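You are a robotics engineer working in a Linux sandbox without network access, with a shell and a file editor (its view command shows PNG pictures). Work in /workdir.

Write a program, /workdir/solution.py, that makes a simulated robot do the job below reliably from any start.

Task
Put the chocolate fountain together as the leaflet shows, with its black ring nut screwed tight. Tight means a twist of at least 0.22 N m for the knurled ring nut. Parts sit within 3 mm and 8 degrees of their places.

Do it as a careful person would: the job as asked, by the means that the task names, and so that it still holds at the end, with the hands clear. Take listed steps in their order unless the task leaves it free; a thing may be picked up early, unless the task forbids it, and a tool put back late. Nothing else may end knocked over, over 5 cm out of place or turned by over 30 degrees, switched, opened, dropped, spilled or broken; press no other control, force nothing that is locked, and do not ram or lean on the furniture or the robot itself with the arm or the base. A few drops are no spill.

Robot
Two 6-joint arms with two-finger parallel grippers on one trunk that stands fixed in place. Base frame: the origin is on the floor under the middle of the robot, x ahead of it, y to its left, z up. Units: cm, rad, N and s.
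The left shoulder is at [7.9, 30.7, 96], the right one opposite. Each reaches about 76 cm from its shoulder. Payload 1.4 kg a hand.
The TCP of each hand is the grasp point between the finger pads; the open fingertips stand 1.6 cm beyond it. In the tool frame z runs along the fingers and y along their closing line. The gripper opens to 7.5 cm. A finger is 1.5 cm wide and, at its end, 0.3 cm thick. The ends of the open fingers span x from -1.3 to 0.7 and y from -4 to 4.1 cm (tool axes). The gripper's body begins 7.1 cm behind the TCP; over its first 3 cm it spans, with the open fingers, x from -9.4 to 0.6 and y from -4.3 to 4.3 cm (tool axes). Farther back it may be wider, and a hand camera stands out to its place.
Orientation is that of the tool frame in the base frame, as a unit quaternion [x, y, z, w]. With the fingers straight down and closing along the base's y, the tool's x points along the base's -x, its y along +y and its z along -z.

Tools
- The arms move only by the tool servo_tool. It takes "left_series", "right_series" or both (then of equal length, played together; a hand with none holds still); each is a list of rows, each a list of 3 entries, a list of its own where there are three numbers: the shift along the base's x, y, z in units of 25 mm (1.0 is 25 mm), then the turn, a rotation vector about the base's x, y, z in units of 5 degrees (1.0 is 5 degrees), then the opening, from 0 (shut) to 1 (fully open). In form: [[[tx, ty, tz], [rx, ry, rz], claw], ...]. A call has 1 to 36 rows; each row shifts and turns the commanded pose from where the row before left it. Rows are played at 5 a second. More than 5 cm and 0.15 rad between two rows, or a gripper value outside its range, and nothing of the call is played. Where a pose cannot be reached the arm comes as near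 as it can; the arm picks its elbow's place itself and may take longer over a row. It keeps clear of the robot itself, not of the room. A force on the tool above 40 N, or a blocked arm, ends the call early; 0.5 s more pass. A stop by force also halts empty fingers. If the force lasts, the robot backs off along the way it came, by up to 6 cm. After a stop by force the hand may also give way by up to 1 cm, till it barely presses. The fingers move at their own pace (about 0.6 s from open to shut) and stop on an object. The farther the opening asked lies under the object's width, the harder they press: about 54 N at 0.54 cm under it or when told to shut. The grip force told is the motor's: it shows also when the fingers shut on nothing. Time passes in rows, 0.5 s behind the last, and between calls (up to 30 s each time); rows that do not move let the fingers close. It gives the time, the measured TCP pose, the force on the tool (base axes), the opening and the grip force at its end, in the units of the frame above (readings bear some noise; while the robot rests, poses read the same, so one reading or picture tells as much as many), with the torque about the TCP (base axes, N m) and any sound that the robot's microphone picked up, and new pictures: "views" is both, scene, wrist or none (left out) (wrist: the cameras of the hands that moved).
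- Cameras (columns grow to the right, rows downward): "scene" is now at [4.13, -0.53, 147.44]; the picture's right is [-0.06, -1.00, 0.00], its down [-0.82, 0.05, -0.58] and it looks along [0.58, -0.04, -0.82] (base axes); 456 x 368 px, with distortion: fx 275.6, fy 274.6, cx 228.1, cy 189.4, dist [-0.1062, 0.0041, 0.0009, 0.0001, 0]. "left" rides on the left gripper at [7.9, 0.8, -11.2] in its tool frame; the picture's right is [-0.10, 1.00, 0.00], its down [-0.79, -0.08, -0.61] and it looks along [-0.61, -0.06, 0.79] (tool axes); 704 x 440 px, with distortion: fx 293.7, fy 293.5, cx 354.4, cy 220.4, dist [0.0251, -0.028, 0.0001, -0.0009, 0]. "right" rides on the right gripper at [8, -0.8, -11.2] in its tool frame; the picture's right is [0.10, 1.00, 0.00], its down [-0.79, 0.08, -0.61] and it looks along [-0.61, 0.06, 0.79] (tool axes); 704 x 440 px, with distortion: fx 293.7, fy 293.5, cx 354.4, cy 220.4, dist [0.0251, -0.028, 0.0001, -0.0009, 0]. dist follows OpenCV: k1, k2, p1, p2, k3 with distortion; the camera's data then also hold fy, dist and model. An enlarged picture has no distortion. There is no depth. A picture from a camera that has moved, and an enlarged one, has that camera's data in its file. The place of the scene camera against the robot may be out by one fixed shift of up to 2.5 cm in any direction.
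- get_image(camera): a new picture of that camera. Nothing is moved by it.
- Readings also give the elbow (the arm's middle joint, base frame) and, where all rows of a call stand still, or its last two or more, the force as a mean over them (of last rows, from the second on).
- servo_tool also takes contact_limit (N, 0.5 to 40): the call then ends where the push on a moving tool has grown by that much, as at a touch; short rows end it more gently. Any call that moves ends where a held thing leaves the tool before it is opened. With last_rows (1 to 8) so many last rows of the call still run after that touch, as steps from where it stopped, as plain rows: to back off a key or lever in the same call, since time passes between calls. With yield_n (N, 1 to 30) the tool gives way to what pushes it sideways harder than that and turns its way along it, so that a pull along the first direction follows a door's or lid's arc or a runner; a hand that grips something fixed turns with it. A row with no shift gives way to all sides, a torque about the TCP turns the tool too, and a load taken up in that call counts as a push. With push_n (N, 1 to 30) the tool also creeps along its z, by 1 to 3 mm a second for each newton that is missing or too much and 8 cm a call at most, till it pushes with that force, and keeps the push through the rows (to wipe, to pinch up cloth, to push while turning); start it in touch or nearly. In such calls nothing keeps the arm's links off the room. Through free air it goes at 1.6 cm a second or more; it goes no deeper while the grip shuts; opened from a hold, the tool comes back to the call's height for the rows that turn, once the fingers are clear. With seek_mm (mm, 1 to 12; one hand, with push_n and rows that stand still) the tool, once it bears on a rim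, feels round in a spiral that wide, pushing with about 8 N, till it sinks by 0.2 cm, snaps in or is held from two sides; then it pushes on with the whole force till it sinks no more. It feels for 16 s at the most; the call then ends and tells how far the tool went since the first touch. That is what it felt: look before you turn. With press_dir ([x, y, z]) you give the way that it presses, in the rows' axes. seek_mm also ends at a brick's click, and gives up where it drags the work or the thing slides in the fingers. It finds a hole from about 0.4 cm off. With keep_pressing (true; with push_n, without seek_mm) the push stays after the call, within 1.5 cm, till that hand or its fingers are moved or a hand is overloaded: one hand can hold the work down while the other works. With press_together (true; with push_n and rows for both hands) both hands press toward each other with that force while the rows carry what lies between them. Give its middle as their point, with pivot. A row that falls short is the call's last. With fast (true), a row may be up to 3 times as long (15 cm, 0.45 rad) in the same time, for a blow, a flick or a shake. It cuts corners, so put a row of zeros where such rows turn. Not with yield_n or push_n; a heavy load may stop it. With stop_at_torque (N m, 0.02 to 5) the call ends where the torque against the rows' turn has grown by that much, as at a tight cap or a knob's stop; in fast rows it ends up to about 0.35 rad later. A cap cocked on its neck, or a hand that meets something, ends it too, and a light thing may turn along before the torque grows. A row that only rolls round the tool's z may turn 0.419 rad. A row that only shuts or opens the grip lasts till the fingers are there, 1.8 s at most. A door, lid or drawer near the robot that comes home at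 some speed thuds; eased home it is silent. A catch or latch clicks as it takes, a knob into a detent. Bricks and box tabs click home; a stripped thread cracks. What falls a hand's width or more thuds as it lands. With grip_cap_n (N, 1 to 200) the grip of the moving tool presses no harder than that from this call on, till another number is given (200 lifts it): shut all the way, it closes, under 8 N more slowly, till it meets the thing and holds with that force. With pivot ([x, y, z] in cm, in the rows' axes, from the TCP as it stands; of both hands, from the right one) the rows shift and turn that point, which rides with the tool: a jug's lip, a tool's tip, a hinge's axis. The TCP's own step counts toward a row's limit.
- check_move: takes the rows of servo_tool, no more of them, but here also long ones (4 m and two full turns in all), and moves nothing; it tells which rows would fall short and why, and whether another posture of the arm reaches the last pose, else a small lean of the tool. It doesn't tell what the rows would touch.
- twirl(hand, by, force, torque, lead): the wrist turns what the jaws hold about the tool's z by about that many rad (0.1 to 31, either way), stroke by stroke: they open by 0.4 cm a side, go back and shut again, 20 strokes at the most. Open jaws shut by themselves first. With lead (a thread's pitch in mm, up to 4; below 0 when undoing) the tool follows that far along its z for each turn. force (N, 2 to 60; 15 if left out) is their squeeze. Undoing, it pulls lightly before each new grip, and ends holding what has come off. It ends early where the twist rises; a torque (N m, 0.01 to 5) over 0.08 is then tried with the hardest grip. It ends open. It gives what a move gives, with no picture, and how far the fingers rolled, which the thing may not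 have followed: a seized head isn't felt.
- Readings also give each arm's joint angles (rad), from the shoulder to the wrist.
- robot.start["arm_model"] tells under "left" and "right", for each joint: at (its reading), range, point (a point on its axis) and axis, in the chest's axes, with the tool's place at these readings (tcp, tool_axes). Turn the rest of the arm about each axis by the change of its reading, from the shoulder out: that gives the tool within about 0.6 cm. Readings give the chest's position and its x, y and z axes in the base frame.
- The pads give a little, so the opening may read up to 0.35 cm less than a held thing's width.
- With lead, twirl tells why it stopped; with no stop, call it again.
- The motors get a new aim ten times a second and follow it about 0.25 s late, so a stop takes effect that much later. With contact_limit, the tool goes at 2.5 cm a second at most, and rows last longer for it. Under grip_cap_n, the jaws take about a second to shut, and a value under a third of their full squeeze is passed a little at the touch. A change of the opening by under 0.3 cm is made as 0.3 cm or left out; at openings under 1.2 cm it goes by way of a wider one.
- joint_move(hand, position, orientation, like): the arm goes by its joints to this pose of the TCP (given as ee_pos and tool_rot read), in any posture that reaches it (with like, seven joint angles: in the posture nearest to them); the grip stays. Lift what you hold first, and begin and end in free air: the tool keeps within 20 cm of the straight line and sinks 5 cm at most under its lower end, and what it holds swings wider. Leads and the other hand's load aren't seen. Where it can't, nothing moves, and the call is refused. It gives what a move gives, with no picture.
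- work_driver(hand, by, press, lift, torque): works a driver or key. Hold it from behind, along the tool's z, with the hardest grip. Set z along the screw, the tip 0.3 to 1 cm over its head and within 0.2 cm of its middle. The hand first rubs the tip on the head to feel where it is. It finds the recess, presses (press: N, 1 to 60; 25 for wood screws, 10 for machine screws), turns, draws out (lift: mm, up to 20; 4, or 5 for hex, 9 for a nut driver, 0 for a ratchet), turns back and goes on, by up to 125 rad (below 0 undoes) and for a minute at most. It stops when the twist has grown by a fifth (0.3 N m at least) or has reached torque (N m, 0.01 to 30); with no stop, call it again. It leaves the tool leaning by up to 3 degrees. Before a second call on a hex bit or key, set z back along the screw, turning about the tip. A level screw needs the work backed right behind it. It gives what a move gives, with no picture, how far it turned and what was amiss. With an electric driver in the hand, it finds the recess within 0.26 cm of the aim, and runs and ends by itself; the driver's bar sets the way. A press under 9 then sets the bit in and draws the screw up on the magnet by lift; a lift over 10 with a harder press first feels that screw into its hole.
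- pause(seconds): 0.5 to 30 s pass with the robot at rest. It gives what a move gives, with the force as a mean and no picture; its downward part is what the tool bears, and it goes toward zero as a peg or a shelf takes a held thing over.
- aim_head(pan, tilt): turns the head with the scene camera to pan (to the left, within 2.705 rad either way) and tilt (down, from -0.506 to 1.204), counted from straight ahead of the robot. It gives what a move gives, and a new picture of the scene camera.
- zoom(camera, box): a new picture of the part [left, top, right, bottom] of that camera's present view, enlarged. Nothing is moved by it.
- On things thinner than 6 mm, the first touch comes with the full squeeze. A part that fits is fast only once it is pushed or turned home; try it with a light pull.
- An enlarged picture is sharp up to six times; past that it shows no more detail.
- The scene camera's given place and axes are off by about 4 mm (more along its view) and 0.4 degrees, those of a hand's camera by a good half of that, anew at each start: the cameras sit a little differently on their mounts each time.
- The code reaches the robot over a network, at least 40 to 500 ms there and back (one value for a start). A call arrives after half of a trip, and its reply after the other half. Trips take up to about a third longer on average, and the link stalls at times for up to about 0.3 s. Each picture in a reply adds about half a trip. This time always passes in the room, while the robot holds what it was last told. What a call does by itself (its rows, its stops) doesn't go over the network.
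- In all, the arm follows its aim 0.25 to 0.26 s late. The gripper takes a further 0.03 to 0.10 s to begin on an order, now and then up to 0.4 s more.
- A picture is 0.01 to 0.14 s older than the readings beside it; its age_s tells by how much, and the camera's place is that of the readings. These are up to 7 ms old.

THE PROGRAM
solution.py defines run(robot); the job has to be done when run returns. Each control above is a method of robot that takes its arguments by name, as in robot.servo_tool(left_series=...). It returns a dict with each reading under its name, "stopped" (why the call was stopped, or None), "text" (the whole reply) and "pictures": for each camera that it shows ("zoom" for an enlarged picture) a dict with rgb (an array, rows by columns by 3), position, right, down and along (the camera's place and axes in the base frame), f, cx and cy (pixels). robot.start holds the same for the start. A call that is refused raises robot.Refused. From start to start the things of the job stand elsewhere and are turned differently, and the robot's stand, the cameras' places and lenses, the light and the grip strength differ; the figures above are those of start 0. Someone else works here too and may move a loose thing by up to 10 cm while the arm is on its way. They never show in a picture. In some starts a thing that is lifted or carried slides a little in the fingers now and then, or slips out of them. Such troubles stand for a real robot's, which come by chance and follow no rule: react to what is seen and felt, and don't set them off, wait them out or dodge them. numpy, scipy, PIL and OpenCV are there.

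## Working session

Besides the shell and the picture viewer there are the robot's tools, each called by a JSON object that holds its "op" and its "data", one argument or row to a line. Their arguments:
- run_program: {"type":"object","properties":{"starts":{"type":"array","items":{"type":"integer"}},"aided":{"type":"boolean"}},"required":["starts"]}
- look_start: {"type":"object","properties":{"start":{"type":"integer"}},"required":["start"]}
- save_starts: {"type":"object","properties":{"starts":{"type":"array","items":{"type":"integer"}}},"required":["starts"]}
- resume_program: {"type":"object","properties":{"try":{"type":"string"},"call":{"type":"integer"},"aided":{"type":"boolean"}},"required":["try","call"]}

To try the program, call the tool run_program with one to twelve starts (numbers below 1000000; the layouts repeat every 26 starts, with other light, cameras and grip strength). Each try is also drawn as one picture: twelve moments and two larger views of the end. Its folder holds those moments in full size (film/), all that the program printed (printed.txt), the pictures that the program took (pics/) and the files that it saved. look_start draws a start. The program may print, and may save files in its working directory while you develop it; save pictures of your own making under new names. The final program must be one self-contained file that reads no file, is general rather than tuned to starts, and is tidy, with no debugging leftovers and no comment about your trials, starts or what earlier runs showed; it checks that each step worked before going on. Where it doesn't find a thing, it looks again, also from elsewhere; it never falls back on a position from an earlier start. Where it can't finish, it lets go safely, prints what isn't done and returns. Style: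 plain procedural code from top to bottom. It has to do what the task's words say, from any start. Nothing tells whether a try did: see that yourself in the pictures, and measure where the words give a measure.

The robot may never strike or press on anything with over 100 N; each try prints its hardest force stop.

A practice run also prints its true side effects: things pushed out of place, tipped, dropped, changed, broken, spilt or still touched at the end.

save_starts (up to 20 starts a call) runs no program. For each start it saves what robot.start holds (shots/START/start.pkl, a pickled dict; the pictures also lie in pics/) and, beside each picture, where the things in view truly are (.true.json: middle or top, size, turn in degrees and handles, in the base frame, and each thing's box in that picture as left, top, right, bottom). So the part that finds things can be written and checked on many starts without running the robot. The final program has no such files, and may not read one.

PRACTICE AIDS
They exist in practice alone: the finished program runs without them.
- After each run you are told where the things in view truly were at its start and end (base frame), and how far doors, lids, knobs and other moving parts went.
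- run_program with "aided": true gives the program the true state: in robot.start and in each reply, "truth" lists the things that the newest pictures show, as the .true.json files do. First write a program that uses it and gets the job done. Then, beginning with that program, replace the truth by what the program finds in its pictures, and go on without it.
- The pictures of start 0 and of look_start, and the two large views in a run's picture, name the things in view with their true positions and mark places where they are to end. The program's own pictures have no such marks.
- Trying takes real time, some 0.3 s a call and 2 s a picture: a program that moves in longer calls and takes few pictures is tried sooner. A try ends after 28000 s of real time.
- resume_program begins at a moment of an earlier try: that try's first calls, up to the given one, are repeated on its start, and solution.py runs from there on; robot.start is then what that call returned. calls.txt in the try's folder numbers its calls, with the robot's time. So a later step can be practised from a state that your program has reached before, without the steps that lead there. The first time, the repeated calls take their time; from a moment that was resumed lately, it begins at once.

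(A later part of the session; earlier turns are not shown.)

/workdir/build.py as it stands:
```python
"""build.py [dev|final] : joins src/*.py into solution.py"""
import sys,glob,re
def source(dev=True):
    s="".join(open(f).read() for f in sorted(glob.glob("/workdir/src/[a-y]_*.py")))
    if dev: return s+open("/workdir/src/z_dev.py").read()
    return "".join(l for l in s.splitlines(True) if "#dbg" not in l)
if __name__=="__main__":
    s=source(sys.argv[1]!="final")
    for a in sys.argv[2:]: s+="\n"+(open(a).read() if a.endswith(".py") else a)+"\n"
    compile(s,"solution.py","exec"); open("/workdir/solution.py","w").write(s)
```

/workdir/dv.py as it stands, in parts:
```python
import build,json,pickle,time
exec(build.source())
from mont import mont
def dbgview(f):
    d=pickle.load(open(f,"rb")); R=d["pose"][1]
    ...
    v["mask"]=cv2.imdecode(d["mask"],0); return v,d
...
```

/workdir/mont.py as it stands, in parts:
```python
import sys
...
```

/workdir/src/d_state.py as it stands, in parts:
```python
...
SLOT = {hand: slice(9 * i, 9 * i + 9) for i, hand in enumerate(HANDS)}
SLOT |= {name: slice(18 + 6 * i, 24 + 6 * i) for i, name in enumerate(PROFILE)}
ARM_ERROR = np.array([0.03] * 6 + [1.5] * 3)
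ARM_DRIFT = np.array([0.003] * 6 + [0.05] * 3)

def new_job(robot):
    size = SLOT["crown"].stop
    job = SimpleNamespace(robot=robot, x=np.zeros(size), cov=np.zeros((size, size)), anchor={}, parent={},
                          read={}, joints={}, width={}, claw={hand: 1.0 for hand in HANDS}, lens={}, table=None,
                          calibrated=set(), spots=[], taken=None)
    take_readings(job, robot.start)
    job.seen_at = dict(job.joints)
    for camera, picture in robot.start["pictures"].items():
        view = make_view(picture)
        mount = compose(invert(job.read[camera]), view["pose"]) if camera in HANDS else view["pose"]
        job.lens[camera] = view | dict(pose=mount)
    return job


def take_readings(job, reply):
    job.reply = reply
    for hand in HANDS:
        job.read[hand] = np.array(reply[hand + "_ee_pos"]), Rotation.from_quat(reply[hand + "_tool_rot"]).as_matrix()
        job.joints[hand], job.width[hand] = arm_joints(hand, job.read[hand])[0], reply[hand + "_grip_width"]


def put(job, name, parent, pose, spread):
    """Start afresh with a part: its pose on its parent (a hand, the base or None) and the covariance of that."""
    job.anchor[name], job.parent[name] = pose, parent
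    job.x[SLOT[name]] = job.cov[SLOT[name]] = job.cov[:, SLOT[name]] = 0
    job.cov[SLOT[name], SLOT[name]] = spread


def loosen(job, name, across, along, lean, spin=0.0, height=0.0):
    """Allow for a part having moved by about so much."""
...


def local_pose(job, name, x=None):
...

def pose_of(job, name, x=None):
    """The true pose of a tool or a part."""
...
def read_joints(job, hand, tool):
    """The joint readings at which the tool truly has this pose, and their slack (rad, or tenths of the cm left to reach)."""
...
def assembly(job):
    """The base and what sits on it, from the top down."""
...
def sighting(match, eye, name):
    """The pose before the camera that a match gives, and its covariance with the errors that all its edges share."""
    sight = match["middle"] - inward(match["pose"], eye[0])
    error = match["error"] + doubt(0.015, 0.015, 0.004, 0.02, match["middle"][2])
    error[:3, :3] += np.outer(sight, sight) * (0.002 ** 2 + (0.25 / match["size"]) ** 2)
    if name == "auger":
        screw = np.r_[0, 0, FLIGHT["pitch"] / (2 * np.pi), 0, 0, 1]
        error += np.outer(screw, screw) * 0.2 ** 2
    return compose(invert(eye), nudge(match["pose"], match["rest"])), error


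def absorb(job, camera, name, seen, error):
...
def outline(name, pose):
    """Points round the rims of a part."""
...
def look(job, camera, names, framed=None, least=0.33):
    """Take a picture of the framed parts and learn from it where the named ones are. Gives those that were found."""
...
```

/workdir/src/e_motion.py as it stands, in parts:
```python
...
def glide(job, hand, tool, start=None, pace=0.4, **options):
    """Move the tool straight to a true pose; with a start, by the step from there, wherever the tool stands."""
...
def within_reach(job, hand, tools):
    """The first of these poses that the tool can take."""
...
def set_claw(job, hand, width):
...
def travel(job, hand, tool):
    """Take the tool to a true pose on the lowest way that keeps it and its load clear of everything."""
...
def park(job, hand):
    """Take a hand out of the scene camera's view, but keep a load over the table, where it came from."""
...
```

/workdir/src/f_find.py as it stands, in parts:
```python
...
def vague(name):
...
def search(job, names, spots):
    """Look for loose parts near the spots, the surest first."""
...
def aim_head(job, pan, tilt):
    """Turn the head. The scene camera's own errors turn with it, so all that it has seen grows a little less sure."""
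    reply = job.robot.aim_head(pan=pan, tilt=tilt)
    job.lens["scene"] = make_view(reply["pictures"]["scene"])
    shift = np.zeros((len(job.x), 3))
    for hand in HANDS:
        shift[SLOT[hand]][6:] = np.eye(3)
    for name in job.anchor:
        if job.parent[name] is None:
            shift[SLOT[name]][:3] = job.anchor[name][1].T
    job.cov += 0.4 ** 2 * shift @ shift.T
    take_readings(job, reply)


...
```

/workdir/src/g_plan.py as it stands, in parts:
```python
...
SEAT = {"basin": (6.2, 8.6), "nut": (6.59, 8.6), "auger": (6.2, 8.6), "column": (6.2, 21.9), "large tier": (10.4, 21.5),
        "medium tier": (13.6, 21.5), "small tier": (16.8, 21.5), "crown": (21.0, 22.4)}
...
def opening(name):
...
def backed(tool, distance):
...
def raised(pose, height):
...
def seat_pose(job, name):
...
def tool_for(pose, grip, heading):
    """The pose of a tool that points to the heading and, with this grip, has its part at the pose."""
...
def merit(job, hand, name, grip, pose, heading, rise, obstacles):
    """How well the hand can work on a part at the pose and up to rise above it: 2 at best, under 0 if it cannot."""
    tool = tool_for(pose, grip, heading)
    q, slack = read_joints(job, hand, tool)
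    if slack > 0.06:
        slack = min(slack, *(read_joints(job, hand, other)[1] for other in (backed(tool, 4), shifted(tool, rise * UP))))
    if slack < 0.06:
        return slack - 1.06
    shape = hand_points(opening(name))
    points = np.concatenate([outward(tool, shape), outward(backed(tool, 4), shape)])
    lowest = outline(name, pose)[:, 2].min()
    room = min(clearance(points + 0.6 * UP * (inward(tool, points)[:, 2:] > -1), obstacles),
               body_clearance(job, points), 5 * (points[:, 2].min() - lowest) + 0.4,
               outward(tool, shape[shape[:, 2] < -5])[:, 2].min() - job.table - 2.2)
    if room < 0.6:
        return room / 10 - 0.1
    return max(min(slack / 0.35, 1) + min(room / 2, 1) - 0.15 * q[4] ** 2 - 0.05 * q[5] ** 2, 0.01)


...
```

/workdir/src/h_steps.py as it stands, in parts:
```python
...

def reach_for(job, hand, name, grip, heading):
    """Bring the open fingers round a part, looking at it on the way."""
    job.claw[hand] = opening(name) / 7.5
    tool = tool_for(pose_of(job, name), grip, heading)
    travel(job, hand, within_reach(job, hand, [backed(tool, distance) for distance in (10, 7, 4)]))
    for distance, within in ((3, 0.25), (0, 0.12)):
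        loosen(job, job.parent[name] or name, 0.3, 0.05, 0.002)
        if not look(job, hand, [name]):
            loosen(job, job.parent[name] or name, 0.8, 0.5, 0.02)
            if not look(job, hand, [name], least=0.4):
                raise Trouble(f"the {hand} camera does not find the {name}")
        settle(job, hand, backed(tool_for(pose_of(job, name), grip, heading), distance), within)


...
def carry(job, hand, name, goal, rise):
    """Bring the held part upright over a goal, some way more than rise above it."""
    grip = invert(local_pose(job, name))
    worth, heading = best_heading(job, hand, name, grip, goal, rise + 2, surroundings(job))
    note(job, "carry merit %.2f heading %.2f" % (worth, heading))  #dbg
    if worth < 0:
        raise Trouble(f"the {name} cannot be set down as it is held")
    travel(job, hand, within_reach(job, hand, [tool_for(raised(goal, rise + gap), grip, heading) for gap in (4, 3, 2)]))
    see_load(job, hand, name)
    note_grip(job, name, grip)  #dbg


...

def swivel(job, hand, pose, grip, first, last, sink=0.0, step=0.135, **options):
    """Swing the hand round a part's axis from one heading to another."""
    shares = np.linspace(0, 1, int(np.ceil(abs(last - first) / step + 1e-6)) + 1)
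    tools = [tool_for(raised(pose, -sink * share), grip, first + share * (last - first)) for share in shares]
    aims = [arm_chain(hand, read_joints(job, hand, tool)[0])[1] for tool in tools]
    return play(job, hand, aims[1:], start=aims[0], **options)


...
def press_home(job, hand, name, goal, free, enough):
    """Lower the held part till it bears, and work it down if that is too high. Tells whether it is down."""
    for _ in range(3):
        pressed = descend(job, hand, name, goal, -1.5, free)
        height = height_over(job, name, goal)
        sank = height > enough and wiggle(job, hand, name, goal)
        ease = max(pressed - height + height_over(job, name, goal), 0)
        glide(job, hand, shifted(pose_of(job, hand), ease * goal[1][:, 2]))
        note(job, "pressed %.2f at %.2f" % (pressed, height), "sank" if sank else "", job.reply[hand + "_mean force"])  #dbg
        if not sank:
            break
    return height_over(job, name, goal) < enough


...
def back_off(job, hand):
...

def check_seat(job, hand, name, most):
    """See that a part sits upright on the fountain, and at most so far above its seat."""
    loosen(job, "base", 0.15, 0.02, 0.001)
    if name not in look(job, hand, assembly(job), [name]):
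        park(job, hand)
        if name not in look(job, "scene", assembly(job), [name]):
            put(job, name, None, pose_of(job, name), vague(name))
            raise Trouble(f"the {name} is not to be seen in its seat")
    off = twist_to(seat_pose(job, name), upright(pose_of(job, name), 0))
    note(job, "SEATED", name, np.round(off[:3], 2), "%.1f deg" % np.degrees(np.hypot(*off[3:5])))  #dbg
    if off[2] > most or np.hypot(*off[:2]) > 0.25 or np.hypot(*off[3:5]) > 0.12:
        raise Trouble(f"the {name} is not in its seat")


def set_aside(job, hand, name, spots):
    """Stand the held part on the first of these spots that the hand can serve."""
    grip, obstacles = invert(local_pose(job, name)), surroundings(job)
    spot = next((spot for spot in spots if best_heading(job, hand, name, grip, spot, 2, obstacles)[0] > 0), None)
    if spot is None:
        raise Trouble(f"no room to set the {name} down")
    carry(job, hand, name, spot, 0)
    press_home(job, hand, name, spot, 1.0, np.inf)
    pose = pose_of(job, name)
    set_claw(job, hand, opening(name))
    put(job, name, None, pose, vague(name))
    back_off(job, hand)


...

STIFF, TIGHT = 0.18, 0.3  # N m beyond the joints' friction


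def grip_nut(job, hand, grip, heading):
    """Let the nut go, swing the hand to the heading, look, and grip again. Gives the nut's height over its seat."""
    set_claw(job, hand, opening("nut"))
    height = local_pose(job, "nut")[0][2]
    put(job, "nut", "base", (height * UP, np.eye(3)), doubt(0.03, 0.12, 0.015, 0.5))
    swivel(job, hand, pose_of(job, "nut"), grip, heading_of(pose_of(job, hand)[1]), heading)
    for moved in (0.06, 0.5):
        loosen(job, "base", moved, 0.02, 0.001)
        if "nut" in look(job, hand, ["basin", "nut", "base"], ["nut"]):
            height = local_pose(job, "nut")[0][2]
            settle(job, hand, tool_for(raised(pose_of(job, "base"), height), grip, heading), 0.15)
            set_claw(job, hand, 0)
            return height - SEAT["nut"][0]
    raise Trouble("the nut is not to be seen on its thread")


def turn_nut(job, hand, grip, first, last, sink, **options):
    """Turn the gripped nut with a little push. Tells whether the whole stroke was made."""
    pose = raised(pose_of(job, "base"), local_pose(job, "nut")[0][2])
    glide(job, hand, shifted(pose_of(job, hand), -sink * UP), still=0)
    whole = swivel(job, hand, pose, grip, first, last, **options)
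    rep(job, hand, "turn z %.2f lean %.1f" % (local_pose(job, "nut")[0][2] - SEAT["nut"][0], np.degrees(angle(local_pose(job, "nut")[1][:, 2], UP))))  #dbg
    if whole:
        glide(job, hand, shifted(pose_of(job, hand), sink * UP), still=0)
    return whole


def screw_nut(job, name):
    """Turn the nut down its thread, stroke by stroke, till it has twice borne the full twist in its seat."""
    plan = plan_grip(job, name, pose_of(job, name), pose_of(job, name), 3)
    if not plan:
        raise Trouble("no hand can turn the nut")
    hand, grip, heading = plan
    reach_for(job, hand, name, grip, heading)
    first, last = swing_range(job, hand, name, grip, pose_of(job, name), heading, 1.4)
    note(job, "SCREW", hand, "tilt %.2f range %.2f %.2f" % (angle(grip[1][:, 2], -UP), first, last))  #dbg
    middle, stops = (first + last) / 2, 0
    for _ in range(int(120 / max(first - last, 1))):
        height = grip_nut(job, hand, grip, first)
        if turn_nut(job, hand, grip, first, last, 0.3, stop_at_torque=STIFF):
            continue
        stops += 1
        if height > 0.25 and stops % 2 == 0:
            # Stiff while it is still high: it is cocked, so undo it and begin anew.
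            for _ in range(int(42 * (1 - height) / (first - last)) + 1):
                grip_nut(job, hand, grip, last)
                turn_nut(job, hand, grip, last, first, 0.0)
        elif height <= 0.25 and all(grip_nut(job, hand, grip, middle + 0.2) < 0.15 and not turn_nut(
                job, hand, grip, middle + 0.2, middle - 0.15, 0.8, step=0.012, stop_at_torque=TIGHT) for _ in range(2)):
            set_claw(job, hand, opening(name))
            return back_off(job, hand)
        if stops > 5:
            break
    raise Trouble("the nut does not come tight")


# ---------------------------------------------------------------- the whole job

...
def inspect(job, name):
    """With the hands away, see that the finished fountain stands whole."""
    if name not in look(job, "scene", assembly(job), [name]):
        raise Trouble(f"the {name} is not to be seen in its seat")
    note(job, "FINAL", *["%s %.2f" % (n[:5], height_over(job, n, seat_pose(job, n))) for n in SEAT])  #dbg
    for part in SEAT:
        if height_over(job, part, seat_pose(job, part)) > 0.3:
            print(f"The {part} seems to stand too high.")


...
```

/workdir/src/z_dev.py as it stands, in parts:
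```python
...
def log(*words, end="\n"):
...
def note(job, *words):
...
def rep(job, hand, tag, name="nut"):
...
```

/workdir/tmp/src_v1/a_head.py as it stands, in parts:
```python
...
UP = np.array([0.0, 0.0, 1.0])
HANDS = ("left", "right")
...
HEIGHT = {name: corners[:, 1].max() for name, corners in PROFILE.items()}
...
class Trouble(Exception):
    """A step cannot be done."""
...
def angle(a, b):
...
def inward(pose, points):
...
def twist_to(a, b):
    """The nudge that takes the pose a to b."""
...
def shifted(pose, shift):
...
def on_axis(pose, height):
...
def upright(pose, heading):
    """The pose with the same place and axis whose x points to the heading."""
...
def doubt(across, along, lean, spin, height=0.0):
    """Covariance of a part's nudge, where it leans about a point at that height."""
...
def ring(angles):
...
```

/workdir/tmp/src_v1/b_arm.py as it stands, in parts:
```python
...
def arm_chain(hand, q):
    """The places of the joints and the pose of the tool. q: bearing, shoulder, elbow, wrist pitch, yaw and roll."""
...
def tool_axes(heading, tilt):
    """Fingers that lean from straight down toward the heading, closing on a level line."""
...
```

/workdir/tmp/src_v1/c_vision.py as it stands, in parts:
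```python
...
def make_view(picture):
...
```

```bash
cd /workdir; python - <<'E'
def sub(f,a,b):
    s=open(f).read(); assert s.count(a)==1,(f,a,s.count(a)); open(f,"w").write(s.replace(a,b))
D="src/d_state.py"; H="src/h_steps.py"; G="src/g_plan.py"; M="src/e_motion.py"; F="src/f_find.py"
sub(D,"ARM_ERROR = np.array([0.03] * 6 + [1.5] * 3)","ARM_ERROR = np.array([0.03] * 6 + [0.5] * 3)")
sub(D,"ARM_DRIFT = np.array([0.003] * 6 + [0.05] * 3)","ARM_DRIFT = np.array([0.004] * 6 + [0.07] * 3)")
sub(D,'''        job.lens[camera] = view | dict(pose=mount)
    return job
''','''        job.lens[camera] = view | dict(pose=mount)
    doubt_world(job, 1.4)
    return job


def doubt_world(job, amount):
    """Allow for the scene camera being off by about so much, which shifts all that it sees alike."""
    shift = np.zeros((len(job.x), 3))
    for hand in HANDS:
        shift[SLOT[hand]][6:] = np.eye(3)
    for name in job.anchor:
        if job.parent[name] is None:
            shift[SLOT[name]][:3] = job.anchor[name][1].T
    job.cov += amount ** 2 * shift @ shift.T
''')
sub(F,'''    """Turn the head. The scene camera's own errors turn with it, so all that it has seen grows a little less sure."""
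    reply = job.robot.aim_head(pan=pan, tilt=tilt)
    job.lens["scene"] = make_view(reply["pictures"]["scene"])
    shift = np.zeros((len(job.x), 3))
    for hand in HANDS:
        shift[SLOT[hand]][6:] = np.eye(3)
    for name in job.anchor:
        if job.parent[name] is None:
            shift[SLOT[name]][:3] = job.anchor[name][1].T
    job.cov += 0.4 ** 2 * shift @ shift.T
    take_readings(job, reply)
''','''    take_readings(job, job.robot.aim_head(pan=pan, tilt=tilt))
    job.lens["scene"] = make_view(job.reply["pictures"]["scene"])
    doubt_world(job, 0.4)
''')
sub(D,'''        error += np.outer(screw, screw) * 0.2 ** 2
''','''        error += np.outer(screw, screw) * 0.2 ** 2
    if name == "column" and inward(match["pose"], eye[0])[2] < HEIGHT[name] + 2:
        error[2, 2] += 2 ** 2  # without its dark mouth, little tells how high it stands
''')
sub(G,'''    lowest = outline(name, pose)[:, 2].min()
''','''    lowest = min(outline(name, pose)[:, 2].min(), job.table + 1.5)
''')
sub(M,'''    for _ in range(3):
        error = twist_to(pose_of(job, hand), tool)
''','''    for again in range(3):
        error = twist_to(pose_of(job, hand), tool)
        if again and np.linalg.norm(error[:3]) > 1.6:
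            raise Trouble(f"something is in the way of the {hand} hand")
''')
sub(H,'''    tool = tool_for(pose_of(job, name), grip, heading)
    travel(job, hand, within_reach(job, hand, [backed(tool, distance) for distance in (10, 7, 4)]))
    for distance, within in ((3, 0.25), (0, 0.12)):
        loosen(job, job.parent[name] or name, 0.3, 0.05, 0.002)
        if not look(job, hand, [name]):
            loosen(job, job.parent[name] or name, 0.8, 0.5, 0.02)
            if not look(job, hand, [name], least=0.4):
                raise Trouble(f"the {hand} camera does not find the {name}")
        settle''','''    if HEIGHT[name] > 10:
        top = on_axis(pose_of(job, name), HEIGHT[name] + 3)
        travel(job, hand, within_reach(job, hand, [(top - back * ring(heading), tool_axes(heading, 0.3 + back / 40))
                                                   for back in (12, 15, 18, 21, 24)]))
        see_part(job, hand, name)
    tool = tool_for(pose_of(job, name), grip, heading)
    travel(job, hand, within_reach(job, hand, [backed(tool, distance) for distance in (10, 7, 4)]))
    for distance, within in ((3, 0.25), (0, 0.12)):
        see_part(job, hand, name)
        settle''')
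sub(H,'''def reach_for(job''','''def see_part(job, hand, name):
    """See a part that is to be taken, which may have been pushed a little."""
    for moved, least in ((0.3, 0.33), (0.9, 0.4)):
        loosen(job, job.parent[name] or name, moved, moved ** 2 / 2, moved ** 2 / 40)
        if look(job, hand, [name], least=least):
            return
    raise Trouble(f"the {hand} camera does not find the {name}")


def reach_for(job''')
sub(H,"    if worth < 0:\n","    if worth < -0.07:\n")
s=open(H).read()
a=s.index("def check_seat("); b=s.index("def set_aside(")
s=s[:a]+'''def check_seat(job, hand, name, most):
    """See, from near and from afar, that a part sits upright on the fountain and at most so far above its seat."""
    loosen(job, "base", 0.15, 0.02, 0.001)
    found = look(job, hand, assembly(job), [name])
    park(job, hand)
    loosen(job, name, 0.01, 0.1, 0.005)
    if name not in found + look(job, "scene", assembly(job)[::-1], [name, "basin"]):
        put(job, name, None, pose_of(job, name), vague(name))
        raise Trouble(f"the {name} is not to be seen in its seat")
    off = twist_to(seat_pose(job, name), upright(pose_of(job, name), 0))
    note(job, "SEATED", name, np.round(off[:3], 2), "%.1f deg" % np.degrees(np.hypot(*off[3:5])))  #dbg
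    if off[2] > most or np.hypot(*off[:2]) > 0.25 or np.hypot(*off[3:5]) > 0.12:
        raise Trouble(f"the {name} is not in its seat")
    if name != "nut":
        pose = local_pose(job, name)
        put(job, name, "base", (np.r_[pose[0][:2], SEAT[name][0]], pose[1]), doubt(0.04, 0.04, 0.008, 0.05))


'''+s[b:]
a=s.index("STIFF, TIGHT"); b=s.index("def grip_nut(")
s=s[:a]+'''STIFF = 0.18  # N m beyond the joints' friction, at which a stroke stops
TIGHT = 0.40  # N m as read: the 0.22 that is asked, the joints' friction and a margin


'''+s[b:]
a=s.index("def turn_nut("); b=s.index("def screw_nut(")
s=s[:a]+'''def turn_nut(job, hand, grip, first, last, push, step):
    """Turn the gripped nut under a light push. Tells whether the whole stroke was made."""
    pose = raised(pose_of(job, "base"), local_pose(job, "nut")[0][2])
    glide(job, hand, shifted(pose_of(job, hand), -push * UP), still=0)
    whole = swivel(job, hand, pose, grip, first, last, step, stop_at_torque=STIFF if last < first else 1.0)
    rep(job, hand, "turn z %.2f lean %.1f" % (local_pose(job, "nut")[0][2] - SEAT["nut"][0], np.degrees(angle(local_pose(job, "nut")[1][:, 2], UP))))  #dbg
    if whole:
        glide(job, hand, shifted(pose_of(job, hand), push * UP), still=0)
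    return whole


def tighten(job, hand, grip, heading):
    """Turn the gripped nut on in small steps till the twist reads tight, pushing ever harder so that the base stays."""
    pose, push, twists = raised(pose_of(job, "base"), SEAT["nut"][0]), 0.0, [0.0]
    while len(twists) < 16 and sum(twist > TIGHT for twist in twists) < 2:
        more = 0.7 if not push else 0.12 * (0.2 < twists[-1] < TIGHT)
        glide(job, hand, shifted(pose_of(job, hand), -more * UP), still=0)
        swivel(job, hand, pose, grip, heading, heading := heading - (0.005 if twists[-1] > TIGHT else 0.02))
        twists.append(job.reply[hand + "_torque"][2])
        push += more
    note(job, "TWISTS", twists, "push %.1f" % push, job.reply[hand + "_mean force"])  #dbg
    glide(job, hand, shifted(pose_of(job, hand), push * UP))
    return sum(twist > TIGHT for twist in twists) > 1


'''+s[b:]
a=s.index("    middle, stops = "); b=s.index("# ---------------------------------------------------------------- the whole job")
s=s[:a]+'''    middle, stops = (first + last) / 2, 0
    for _ in range(int(120 / max(first - last, 1))):
        height = grip_nut(job, hand, grip, first)
        if turn_nut(job, hand, grip, first, last, 0.3, 0.135 if height > 0.12 else 0.05):
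            continue
        stops += 1
        if height > 0.25 and stops % 2 == 0:
            # Stiff while it is still high: it is cocked, so undo it and begin anew.
            for _ in range(int(42 * max(1 - height, 0) / (first - last)) + 1):
                grip_nut(job, hand, grip, last)
                turn_nut(job, hand, grip, last, first, 0.0, 0.135)
        elif height <= 0.25 and grip_nut(job, hand, grip, middle + 0.15) < 0.15 and tighten(job, hand, grip, middle + 0.15):
            set_claw(job, hand, opening(name))
            return back_off(job, hand)
        if stops > 5:
            break
    raise Trouble("the nut does not come tight")


'''+s[b:]
s=s.replace('till it has twice borne the full twist in its seat','till it bears the full twist in its seat')
s=s.replace('''def swivel(job, hand, pose, grip, first, last, sink=0.0, step=0.135, **options):
    """Swing the hand round a part's axis from one heading to another."""
    shares = np.linspace(0, 1, int(np.ceil(abs(last - first) / step + 1e-6)) + 1)
    tools = [tool_for(raised(pose, -sink * share), grip, first + share * (last - first)) for share in shares]
    aims = [arm_chain(hand, read_joints(job, hand, tool)[0])[1] for tool in tools]
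''','''def swivel(job, hand, pose, grip, first, last, step=0.135, **options):
    """Swing the hand round a part's axis from one heading to another."""
    headings = np.linspace(first, last, int(np.ceil(abs(last - first) / step + 1e-6)) + 1)
    aims = [arm_chain(hand, read_joints(job, hand, tool_for(pose, grip, heading))[0])[1] for heading in headings]
''')
s=s.replace('''    """With the hands away, see that the finished fountain stands whole."""
''','''    """With the hands away, see that the finished fountain stands whole."""
    for part in assembly(job)[:-2]:
        loosen(job, part, 0.02, 0.2, 0.01)
''')
open(H,"w").write(s)
E
cat > st.py <<'E'
"""st.py RUN : short digest of the logs of a run"""
import sys,glob,re,collections
for d in sorted(glob.glob("runs/%s_*"%sys.argv[1]),key=lambda d:int(d.split("start")[1])):
    L=open(d+"/log.txt").read().split("\n"); print("==",d)
    print("  take:"," | ".join(re.sub(r".*TAKE (\w{3})\w*( tier)? (\w)\w* tilt (\S+).*",r"\1 \3 \4",l) for l in L if "TAKE" in l))
    print("  press:"," | ".join(re.sub(r".*pressed \S+ at (\S+) (sank)?.*",r"\1\2",l) for l in L if "pressed" in l))
    print("  seat:"," | ".join(re.sub(r".*SEATED (\w{3}).*\[\s*\S+\s+\S+\s+(\S+)\s*\] (\S+).*",r"\1 \2/\3",l) for l in L if "SEATED" in l))
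    print("  nut:",*[l[6:] for l in L if "SCREW" in l],"strokes",sum("turn z" in l for l in L),*[l[6:-20] for l in L if "TWISTS" in l])
    big=[l[:60] for l in L if "in hand" in l and (max(abs(float(x)) for x in re.findall(r"-?\d+\.\d*",l)[:3])>.4 or max(abs(float(x)) for x in re.findall(r"-?\d+\.\d*",l)[3:])>3)]
    if big: print("  slid:",*big)
    odd=[l.strip()[:50] for l in L if "odd" in l and float(re.search(r"odd(\S+)",l)[1])>4]
    if odd: print("  odd:"," | ".join(odd[:8]))
    for l in L:
        if "TEXT" in l and "torque grew" not in l: print("  ",l[:200])
E
python build.py dev
```

```text
(no output)
```

{"op": "run_program", "data": {
  "starts": [1,2,3,9],
  "aided": true
}}

```text
start 1: the program ran to its end; ended at 918 s after 457 calls; force stops 0; side effects: wj column is still touched; picture: runs/022_start1/film.png
truly, at the start (base frame, cm): fountain base middle [49.4, 19.4, 78.3], turned 3.0 degrees; fountain basin middle [49.3, 44.7, 76.7], turned -85.0 degrees; fountain auger middle [45.6, -19.6, 82.8], turned -96.0 degrees; fountain column middle [62.5, -13.4, 82.1], turned 155.0 degrees; large fountain tier middle [53.2, -0.3, 77.1], turned 2.0 degrees; medium fountain tier middle [34.2, -2.6, 77.1], turned -38.0 degrees; small fountain tier middle [33.4, -21.1, 77.1], turned -101.0 degrees; fountain crown middle [31.5, 54.5, 76.6], turned 167.0 degrees; knurled ring nut middle [34.3, 33.0, 75.8], turned 13.0 degrees; green peg board middle [44.8, -12.0, 75.3], turned -96.0 degrees; green draining board middle [44.5, 44.4, 74.5], turned -85.0 degrees
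truly, at the end (base frame, cm): fountain base middle [49.3, 19.5, 78.3], turned 2.0 degrees; fountain basin middle [49.3, 19.8, 81.9], turned -126.0 degrees; fountain auger middle [49.3, 19.8, 88.0], turned -57.0 degrees; fountain column middle [33.6, 32.4, 86.6], turned -154.0 degrees; large fountain tier middle [53.2, -0.3, 77.1], turned 2.0 degrees; medium fountain tier middle [34.2, -2.6, 77.1], turned -38.0 degrees; fountain crown middle [31.5, 54.5, 76.6], turned 167.0 degrees; knurled ring nut middle [49.3, 19.8, 81.4], turned -11.0 degrees; green draining board middle [44.5, 44.4, 74.5], turned -85.0 degrees
auger: the auger is not in the fingers as it should be
  585 TROUBLE 
column: the column is not in the fingers as it should be
  700 TROUBLE 
column: the column is not in the fingers as it should be
  710 TROUBLE 
column: the column is not in the fingers as it should be
  719 TROUBLE 
column: the column is not in the fingers as it should be
  743 TROUBLE 
column: the column is not in the fingers as it should be
  758 TROUBLE 
column: the column is not in the fingers as it should be
  789 TROUBLE 
column: the column is not in the fingers as it should be
  812 TROUBLE 
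column: the column is not in the fingers as it should be
  854 TROUBLE 
Stopped, giving up on the column. Not done: mount (column), mount (large tier), mount (medium tier), mount (small tier), mount (crown), inspect (crown)
The hands are not clear: the column is not in the fingers as it should be
sim 891 s, looks 129

start 2: the program ran to its end; ended at 983 s after 602 calls; force stops 0; side effects: none; picture: runs/022_start2/film.png
truly, at the start (base frame, cm): fountain base middle [49.0, 10.1, 78.3], turned -61.0 degrees; fountain basin middle [59.9, 36.3, 76.7], turned 28.0 degrees; fountain auger middle [56.8, -29.0, 82.8], turned -94.0 degrees; fountain column middle [70.3, -24.3, 83.1], turned -175.0 degrees; large fountain tier middle [66.7, -12.5, 77.1], turned -94.0 degrees; medium fountain tier middle [46.2, -9.8, 77.1], turned 85.0 degrees; small fountain tier middle [39.3, -28.4, 76.9], turned 146.0 degrees; fountain crown middle [40.7, 44.9, 76.6], turned -126.0 degrees; knurled ring nut middle [43.4, 33.1, 75.8], turned 77.0 degrees; green peg board middle [55.8, -21.4, 75.3], turned -94.0 degrees; green draining board middle [56.3, 39.7, 74.5], turned -79.0 degrees
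truly, at the end (base frame, cm): fountain base middle [49.1, 10.1, 78.3], turned -61.0 degrees; fountain basin middle [49.4, 10.2, 81.9], turned -25.0 degrees; fountain auger middle [49.3, 10.2, 88.0], turned -58.0 degrees; fountain column middle [49.4, 10.2, 88.3], turned -129.0 degrees; large fountain tier middle [49.3, 10.2, 86.5], turned -77.0 degrees; medium fountain tier middle [49.4, 10.2, 89.7], turned 105.0 degrees; small fountain tier middle [49.4, 10.2, 92.9], turned -155.0 degrees; fountain crown middle [49.4, 10.2, 96.6], turned -173.0 degrees; knurled ring nut middle [49.3, 10.2, 81.4], turned 49.0 degrees
  981 FINAL basin -0.02 nut 0.02 auger 0.04 colum 0.02 large -0.05 mediu -0.03 small -0.01 crown 0.02
The fountain is together and its nut is tight.
sim 981 s, looks 156

start 3: the program ran to its end; ended at 1066 s after 606 calls; force stops 0; side effects: none; picture: runs/022_start3/film.png
truly, at the start (base frame, cm): fountain base middle [34.5, 7.3, 78.3], turned 117.0 degrees; fountain basin middle [46.7, 31.0, 76.7], turned -63.0 degrees; fountain auger middle [43.2, -34.1, 82.8], turned -96.0 degrees; fountain column middle [57.7, -7.3, 82.1], turned -168.0 degrees; large fountain tier middle [54.5, -27.6, 77.1], turned 166.0 degrees; medium fountain tier middle [28.0, -15.3, 76.8], turned 11.0 degrees; small fountain tier middle [31.4, -32.7, 77.1], turned 95.0 degrees; fountain crown middle [29.2, 46.9, 76.1], turned 29.0 degrees; knurled ring nut middle [26.9, 26.3, 75.8], turned 129.0 degrees; green peg board middle [42.4, -26.5, 75.3], turned -96.0 degrees; green draining board middle [41.1, 32.5, 74.5], turned -90.0 degrees
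truly, at the end (base frame, cm): fountain base middle [34.5, 7.2, 78.3], turned 117.0 degrees; fountain basin middle [34.3, 7.1, 81.9], turned -100.0 degrees; fountain auger middle [34.2, 7.1, 88.0], turned -4.0 degrees; fountain column middle [34.3, 7.1, 88.3], turned -139.0 degrees; large fountain tier middle [34.2, 7.2, 86.5], turned -74.0 degrees; medium fountain tier middle [34.3, 7.1, 89.7], turned 115.0 degrees; small fountain tier middle [34.3, 7.2, 92.9], turned -146.0 degrees; fountain crown middle [34.3, 7.1, 96.6], turned -79.0 degrees; knurled ring nut middle [34.3, 7.1, 81.4], turned 144.0 degrees
 1064 FINAL basin -0.02 nut 0.02 auger 0.01 colum 0.02 large -0.07 mediu -0.07 small -0.04 crown -0.01
The fountain is together and its nut is tight.
sim 1064 s, looks 157

start 9: the program ran to its end; ended at 1020 s after 705 calls; force stops 0; side effects: none; picture: runs/022_start9/film.png
truly, at the start (base frame, cm): fountain base middle [43.7, 11.8, 78.3], turned 37.0 degrees; fountain basin middle [46.6, 37.7, 76.7], turned -96.0 degrees; fountain auger middle [42.6, -25.0, 82.8], turned -90.0 degrees; fountain column middle [61.6, -18.0, 82.1], turned 99.0 degrees; large fountain tier middle [49.1, -8.4, 77.1], turned -14.0 degrees; medium fountain tier middle [34.3, -12.9, 77.1], turned 8.0 degrees; small fountain tier middle [27.1, -31.7, 76.7], turned 91.0 degrees; fountain crown middle [32.5, 50.8, 76.6], turned -52.0 degrees; knurled ring nut middle [25.0, 33.6, 75.5], turned -36.0 degrees; green peg board middle [41.1, -17.5, 75.3], turned -90.0 degrees; green draining board middle [41.8, 38.2, 74.5], turned -96.0 degrees; leaflet middle [71.3, 12.6, 87.3], turned -88.0 degrees
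truly, at the end (base frame, cm): fountain base middle [43.5, 11.8, 78.3], turned 33.0 degrees; fountain basin middle [43.3, 12.0, 81.9], turned -135.0 degrees; fountain auger middle [43.3, 12.0, 88.0], turned -30.0 degrees; fountain column middle [43.3, 12.0, 88.3], turned 148.0 degrees; large fountain tier middle [43.3, 12.0, 86.5], turned 63.0 degrees; medium fountain tier middle [43.4, 12.0, 89.7], turned 36.0 degrees; small fountain tier middle [43.4, 12.0, 92.9], turned 147.0 degrees; fountain crown middle [43.3, 12.1, 96.6], turned -128.0 degrees; knurled ring nut middle [43.3, 12.0, 81.4], turned -113.0 degrees; green draining board middle [41.8, 38.2, 74.5], turned -96.0 degrees
 1018 FINAL basin -0.01 nut 0.00 auger 0.02 colum 0.01 large -0.04 mediu -0.01 small -0.02 crown -0.01
The fountain is together and its nut is tight.
sim 1018 s, looks 178
```

```bash
cd /workdir; python st.py 022 | cut -c1-420; grep -n "" runs/022_start1/log.txt | awk -F: '$1>0' | grep -A14 "TAKE auger\|TAKE column" | cut -c1-130 | grep -v travel | head -60
```

```text
== runs/022_start1
  take: bas l 0.33 | nut l 0.15 | aug l 1.05 | col r 1.45
  press: -0.04 | 0.79 | -0.29
  seat: bas -0.03/0.1 | nut 0.8/0.2 | aug 0.06/0.1
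  nut: SCREW left tilt 0.15 range 1.14 -1.66 strokes 14 TWISTS [0.0, 0.08, 0.24, 0.26, 0.34, 0.36, 0.41, 0.41] push 1.2 
  slid:   105 in hand [-0.9   0.27 -0.07] [-1.5 -0.1 -0. ]
  odd: 105 look 17 l: basin s0.65 n361 odd5.1 d1.03 1.5de
== runs/022_start2
  take: bas l 0.33 | nut l 0.30 | aug r 0.90 | col r 1.17 | lar r 0.92 | med l 0.80 | sma l 0.77 | cro l 0.73
  press: 0.44 | 1.79sank | 0.78 | -0.23 | 1.98sank | -0.16 | -0.07 | -0.06 | 0.09 | -0.08
  seat: bas -0./0.1 | nut 0.8/0.3 | aug 0.09/0.1 | col -0.07/0.5 | lar -0.01/0.2 | med 0./0.3 | sma 0.01/0.4 | cro 0.06/0.3
  nut: SCREW left tilt 0.30 range 0.96 -1.84 strokes 14 TWISTS [0.0, 0.14, 0.28, 0.36, 0.35, 0.42, 0.38, 0.47] push 1.2
  odd: basin s0.64 n472 odd7.0 d0.67 1.6deg REJECTED
== runs/022_start3
  take: bas l 0.33 | nut l 0.00 | aug r 0.75 | col r 1.02 | lar r 0.92 | med l 0.70 | sma r 0.65 | cro l 0.73
  press: -0.09 | 0.82 | 1.50sank | -0.08 | -0.22 | -0.13 | -0.17 | -0.04 | 0.02
  seat: bas -0.01/0.1 | nut 0.89/0.0 | aug 0.06/0.2 | col 0.11/0.3 | lar -0.03/0.2 | med -0.03/0.0 | sma -0.01/0.1 | cro 0.01/0.1
  nut: SCREW left tilt 0.00 range 1.09 -1.71 strokes 14 TWISTS [0.0, 0.2, 0.26, 0.22, 0.29, 0.4, 0.44, 0.44] push 1.1
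== runs/022_start9
  take: bas l 0.33 | nut r 0.90 | aug r 0.90 | col r 1.17 | lar l 0.92 | med l 0.80 | sma l 1.00 | cro l 0.60
  press: -0.06 | 1.92 | 1.96 | 2.56sank | 1.99 | 1.80sank | 0.67 | 1.56sank | 1.13sank | 0.00 | 11.64sank | -0.02 | -0.08 | -0.05 | 0.08 | 0.02
  seat: bas -0.03/0.1 | nut 0.81/0.2 | aug 0.12/0.1 | col 0.19/0.1 | lar 0.06/0.2 | med 0./0.3 | sma 0.02/0.1 | cro 0.01/0.2
  nut: SCREW left tilt 0.00 range 1.56 -1.24 strokes 14 TWISTS [0.0, 0.09, 0.24, 0.32, 0.34, 0.4, 0.38, 0.4, 0.48, 0.48] push 1.2
  slid:   170 in hand [ 0.1  -0.11  0.08] [3.4 1.7 0. ]
  odd: 196 look 47 r: nut s0.45 n287 odd4.6 d0.27 2.7deg | large s0.62 n183 odd4.7 d0.12 0.0deg
202:  551 TAKE auger left tilt 1.05 heading -0.92 [ 44.8 -20.6  76.9]
204:  564 look 74 l: auger s0.49 n407 odd1.6 d1.15 0.9deg 
206:  568 look 75 l: auger s0.43 n303 odd0.4 d0.13 0.2deg 
207:  572 look 76 l: auger s0.39 n279 odd0.7 d0.12 0.1deg 
208:  577 grip 0.89 57.2
209:  578 look 77 l: auger s0.40 n236 odd0.7 d0.13 0.2deg 
210:  578 in hand [ 0.14  0.14 -0.  ] [0.1 0.2 0. ]
211:  578 carry merit 2.00 heading -0.26
213:  585 look 78 l: auger s0.31 n236 odd0.0 d0.03 0.3deg REJECTED
214:  585 look 79 l: auger s0.31 n234 odd0.0 d0.02 0.3deg REJECTED
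215:  585 look 80 l: auger s0.33 n217 odd0.0 d0.04 0.2deg REJECTED
216:  585 TROUBLE 
--
274:  675 TAKE column right tilt 1.45 heading 0.27 [ 61.9 -14.4  75.6]
276:  685 look 96 r: colum s0.47 n246 odd0.8 d0.46 0.1deg 
278:  689 look 97 r: colum s0.52 n168 odd0.7 d0.18 0.4deg 
279:  692 look 98 r: colum s0.50 n236 odd0.6 d0.50 0.2deg 
280:  698 grip 3.43 56.8
281:  700 look 99 r: colum s0.33 n152 odd0.0 d0.12 0.5deg REJECTED
282:  700 look 100 r: colum s0.28 n151 odd0.0 d0.13 0.5deg REJECTED
283:  700 look 101 r: colum s0.26 n134 odd0.0 d0.23 1.4deg REJECTED
284:  700 TROUBLE 
286:  704 look 102 s: auger s0.37 n244 odd0.7 d0.08 0.2deg 
287:           nut s0.39 n109 odd1.1 d0.13 0.1deg 
288:           basin s0.82 n449 odd0.7 d0.09 0.1deg 
```

```bash
cd /workdir; python mont.py tmp/a.png 3 0.85 runs/022_start1/dbg/{077,078,096,098,099,105}.jpg
```

```text
(no output)
```

View /workdir/tmp/a.png

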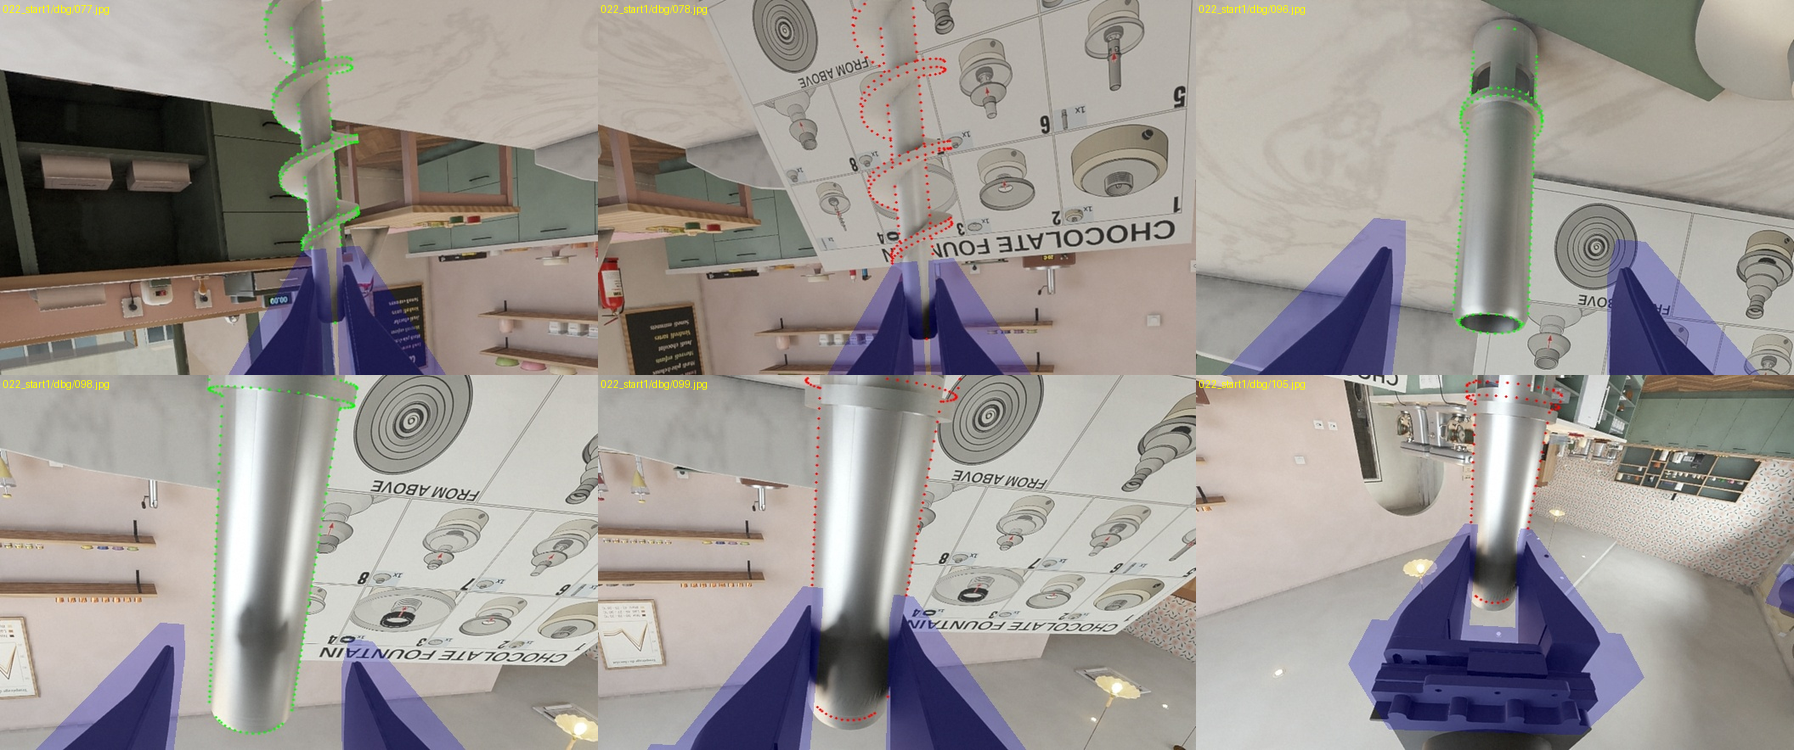

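```bash
cd /workdir; cat > t16.py <<'E'
import glob,re,collections,numpy as np
S=collections.defaultdict(list)
for f in glob.glob("runs/02[02]_*/log.txt"):
    for l in open(f):
        m=re.search(r"look \d+ (\w): (\w+) s(\S+) n(\d+)",l)
        if m: S[("scene" if m[1]=="s" else "hand",m[2])].append(float(m[3]))
for k in sorted(S): print(k,len(S[k]),np.round(np.percentile(S[k],[0,5,20,50,95]),2))
exec(open("dv.py").read())
for r in sorted(glob.glob("runs/02[02]_*")):
    o=collections.defaultdict(list)
    for f in sorted(glob.glob(r+"/dbg/*.pkl"))[::4]:
        v,d=dbgview(f); g=np.linalg.norm(cv2.Sobel(v["image"],-1,1,0)/8,axis=2)/3**.5
        o[d["camera"]].append([np.percentile(g[v["mask"]==0],50),np.percentile(g[v["mask"]==0],80),v["rgb"].mean()])
    print(r,{k:np.round(np.median(x,0),2).tolist() for k,x in o.items()})
E
python t16.py; grep -n -B12 -A3 "pressed .* at 1.9[26]\|pressed .* at 2.56" runs/022_start9/log.txt | cut -c1-110 | head -90
```

```text
('hand', 'auger') 49 [0.3  0.31 0.4  0.49 0.56]
('hand', 'base') 13 [0.33 0.37 0.4  0.47 0.52]
('hand', 'basin') 89 [0.05 0.36 0.46 0.56 0.71]
('hand', 'colum') 68 [0.23 0.23 0.25 0.38 0.57]
('hand', 'crown') 35 [0.54 0.56 0.58 0.63 0.76]
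('hand', 'large') 39 [0.4  0.41 0.44 0.51 0.64]
('hand', 'mediu') 35 [0.47 0.48 0.5  0.52 0.63]
('hand', 'nut') 113 [0.41 0.45 0.51 0.56 0.64]
('hand', 'small') 35 [0.35 0.36 0.4  0.43 0.56]
('scene', 'auger') 45 [0.37 0.37 0.44 0.48 0.54]
('scene', 'base') 55 [0.25 0.26 0.42 0.51 0.6 ]
('scene', 'basin') 37 [0.04 0.44 0.6  0.65 0.83]
('scene', 'colum') 48 [0.36 0.41 0.53 0.57 0.65]
('scene', 'crown') 64 [0.27 0.53 0.57 0.69 0.79]
('scene', 'large') 52 [0.6  0.62 0.64 0.67 0.74]
('scene', 'mediu') 57 [0.53 0.55 0.6  0.65 0.7 ]
('scene', 'nut') 47 [0.08 0.21 0.27 0.43 0.56]
('scene', 'small') 62 [0.36 0.37 0.46 0.48 0.58]
runs/020_start0 {'scene': [0.23, 0.83, 139.16], 'right': [0.36, 0.75, 127.17], 'left': [0.31, 0.88, 139.4]}
runs/020_start11 {'scene': [0.37, 0.91, 151.98], 'left': [0.24, 0.62, 142.33], 'right': [0.56, 2.38, 171.05]}
runs/022_start1 {'scene': [0.29, 0.79, 146.33], 'right': [0.4, 1.83, 125.84], 'left': [0.3, 0.64, 89.1]}
runs/022_start2 {'scene': [0.37, 0.84, 138.49], 'left': [0.3, 0.74, 106.61], 'right': [0.32, 1.4, 141.6]}
runs/022_start3 {'scene': [0.26, 0.79, 129.91], 'left': [0.54, 1.01, 93.36], 'right': [0.41, 1.13, 136.08]}
runs/022_start9 {'scene': [0.26, 0.8, 140.13], 'left': [0.29, 0.69, 121.98], 'right': [0.48, 1.23, 130.31]}
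117-           base s0.37 n263 odd1.1 d0.04 0.3deg 
118-  180 off [ 0.06 -0.07  2.99]
119-  182    step [0.06, -0.06, 2.59] 0.5deg [-0.9, -0.77, 1.13]
120-  183    step [-0.02, -0.12, 2.08] 0.4deg [-0.89, -0.8, 0.22]
121-  184    step [-0.06, -0.11, 1.94] 0.4deg [-2.08, -1.74, 2.24]
122-  185    step [-0.07, -0.07, 1.92] 0.3deg [-2.02, -2.23, 4.29]
123-  187    stepw [-0.18, -0.01, 1.9] 0.2deg [-2.39, -2.29, 3.2]
124-  188    stepw [-0.18, 0.05, 1.97] 0.5deg [-5.11, -4.59, 3.37]
125-  190    stepw [-0.16, 0.07, 1.92] 1.0deg [-3.88, -5.7, 7.13]
126-  191    stepw [-0.11, -0.02, 1.94] 0.3deg [-3.04, -3.87, 5.44]
127-  192    stepw [0.15, -0.03, 2.05] 0.6deg [-0.34, -0.92, 1.59]
128-  194    stepw [0.29, -0.03, 2.08] 1.0deg [-2.44, -3.01, 1.57]
129:  195 pressed 0.64 at 1.92  [-0.13, -0.61, -0.94]
130-  196 look 47 r: nut s0.45 n287 odd4.6 d0.27 2.7deg 
131-  196 look 48 s: basin s0.67 n226 odd0.3 d0.03 0.0deg 
132-           base s0.17 n26 odd0.0 d0.01 0.0deg REJECTED
--
142-  200 off [0.03 0.12 3.13]
143-  202    step [0.04, 0.13, 2.97] 0.1deg [0.26, 0.38, 0.39]
144-  203    step [-0.05, 0.01, 2.62] 0.1deg [0.11, 0.42, 0.59]
145-  204    step [-0.01, -0.03, 2.12] 0.2deg [-1.32, -0.74, 0.78]
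146-  206    step [-0.03, 0.04, 1.98] 0.1deg [-1.49, -1.86, 2.17]
147-  207    step [-0.01, 0.01, 1.96] 0.1deg [-2.21, -2.06, 4.2]
148-  208    stepw [-0.0, 0.02, 1.89] 0.9deg [-2.09, -1.69, 5.45]
149-  210    stepw [-0.05, -0.02, 1.85] 0.5deg [-4.47, -4.33, 7.3]
150-  211    stepw [-0.03, -0.05, 1.86] 0.1deg [-4.19, -4.94, 4.83]
151-  212    stepw [-0.03, -0.15, 1.88] 0.2deg [-3.8, -4.71, 3.6]
152-  214    stepw [-0.02, -0.11, 1.95] 0.4deg [-1.98, -3.36, 1.66]
153-  215    stepw [-0.02, -0.09, 1.9] 0.4deg [-4.61, -5.29, 3.44]
154:  216 pressed 0.64 at 1.96  [-1.69, -2.19, -0.06]
155-  218 look 52 r: nut s0.44 n288 odd1.9 d0.10 0.2deg 
156-  218 look 53 s: basin s0.62 n190 odd0.5 d0.02 0.0deg 
157-           base s0.25 n17 odd0.0 d0.01 0.0deg REJECTED
--
160-           base s0.40 n222 odd0.3 d0.01 0.0deg 
161-  218 off [-0.05 -0.07  2.65]
162-  218 look 55 s: basin s0.62 n190 odd0.5 d0.03 0.0deg 
163-           base s0.25 n17 odd0.0 d0.00 0.0deg REJECTED
164-  218 look 56 r: nut s0.53 n173 odd1.0 d0.03 0.3deg 
165-           basin s0.48 n340 odd0.5 d0.02 0.1deg 
166-           base s0.41 n229 odd0.3 d0.01 0.0deg 
167-  218 off [-0.05 -0.07  2.66]
168-  221    step [0.09, 0.18, 2.85] 0.2deg [1.57, 1.19, 0.22]
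169-  222    step [-0.02, 0.02, 2.55] 0.3deg [0.08, 0.53, 0.17]
170-  223    step [0.04, 0.13, 2.56] 0.6deg [-0.04, -0.07, 0.7]
171-  225    stepw [-0.08, 0.19, 2.03] 0.3deg [1.94, 2.91, -0.22]
172:  226 pressed 1.10 at 2.56 sank [0.33, 1.01, -1.15]
173-  227    step [-0.12, 0.07, 2.15] 0.2deg [0.03, 0.03, 0.31]
174-  228    step [0.01, 0.14, 2.21] 0.5deg [-1.04, -0.85, 0.65]
175-  230    step [0.04, 0.1, 1.99] 0.3deg [-0.81, -0.22, 1.73]
```

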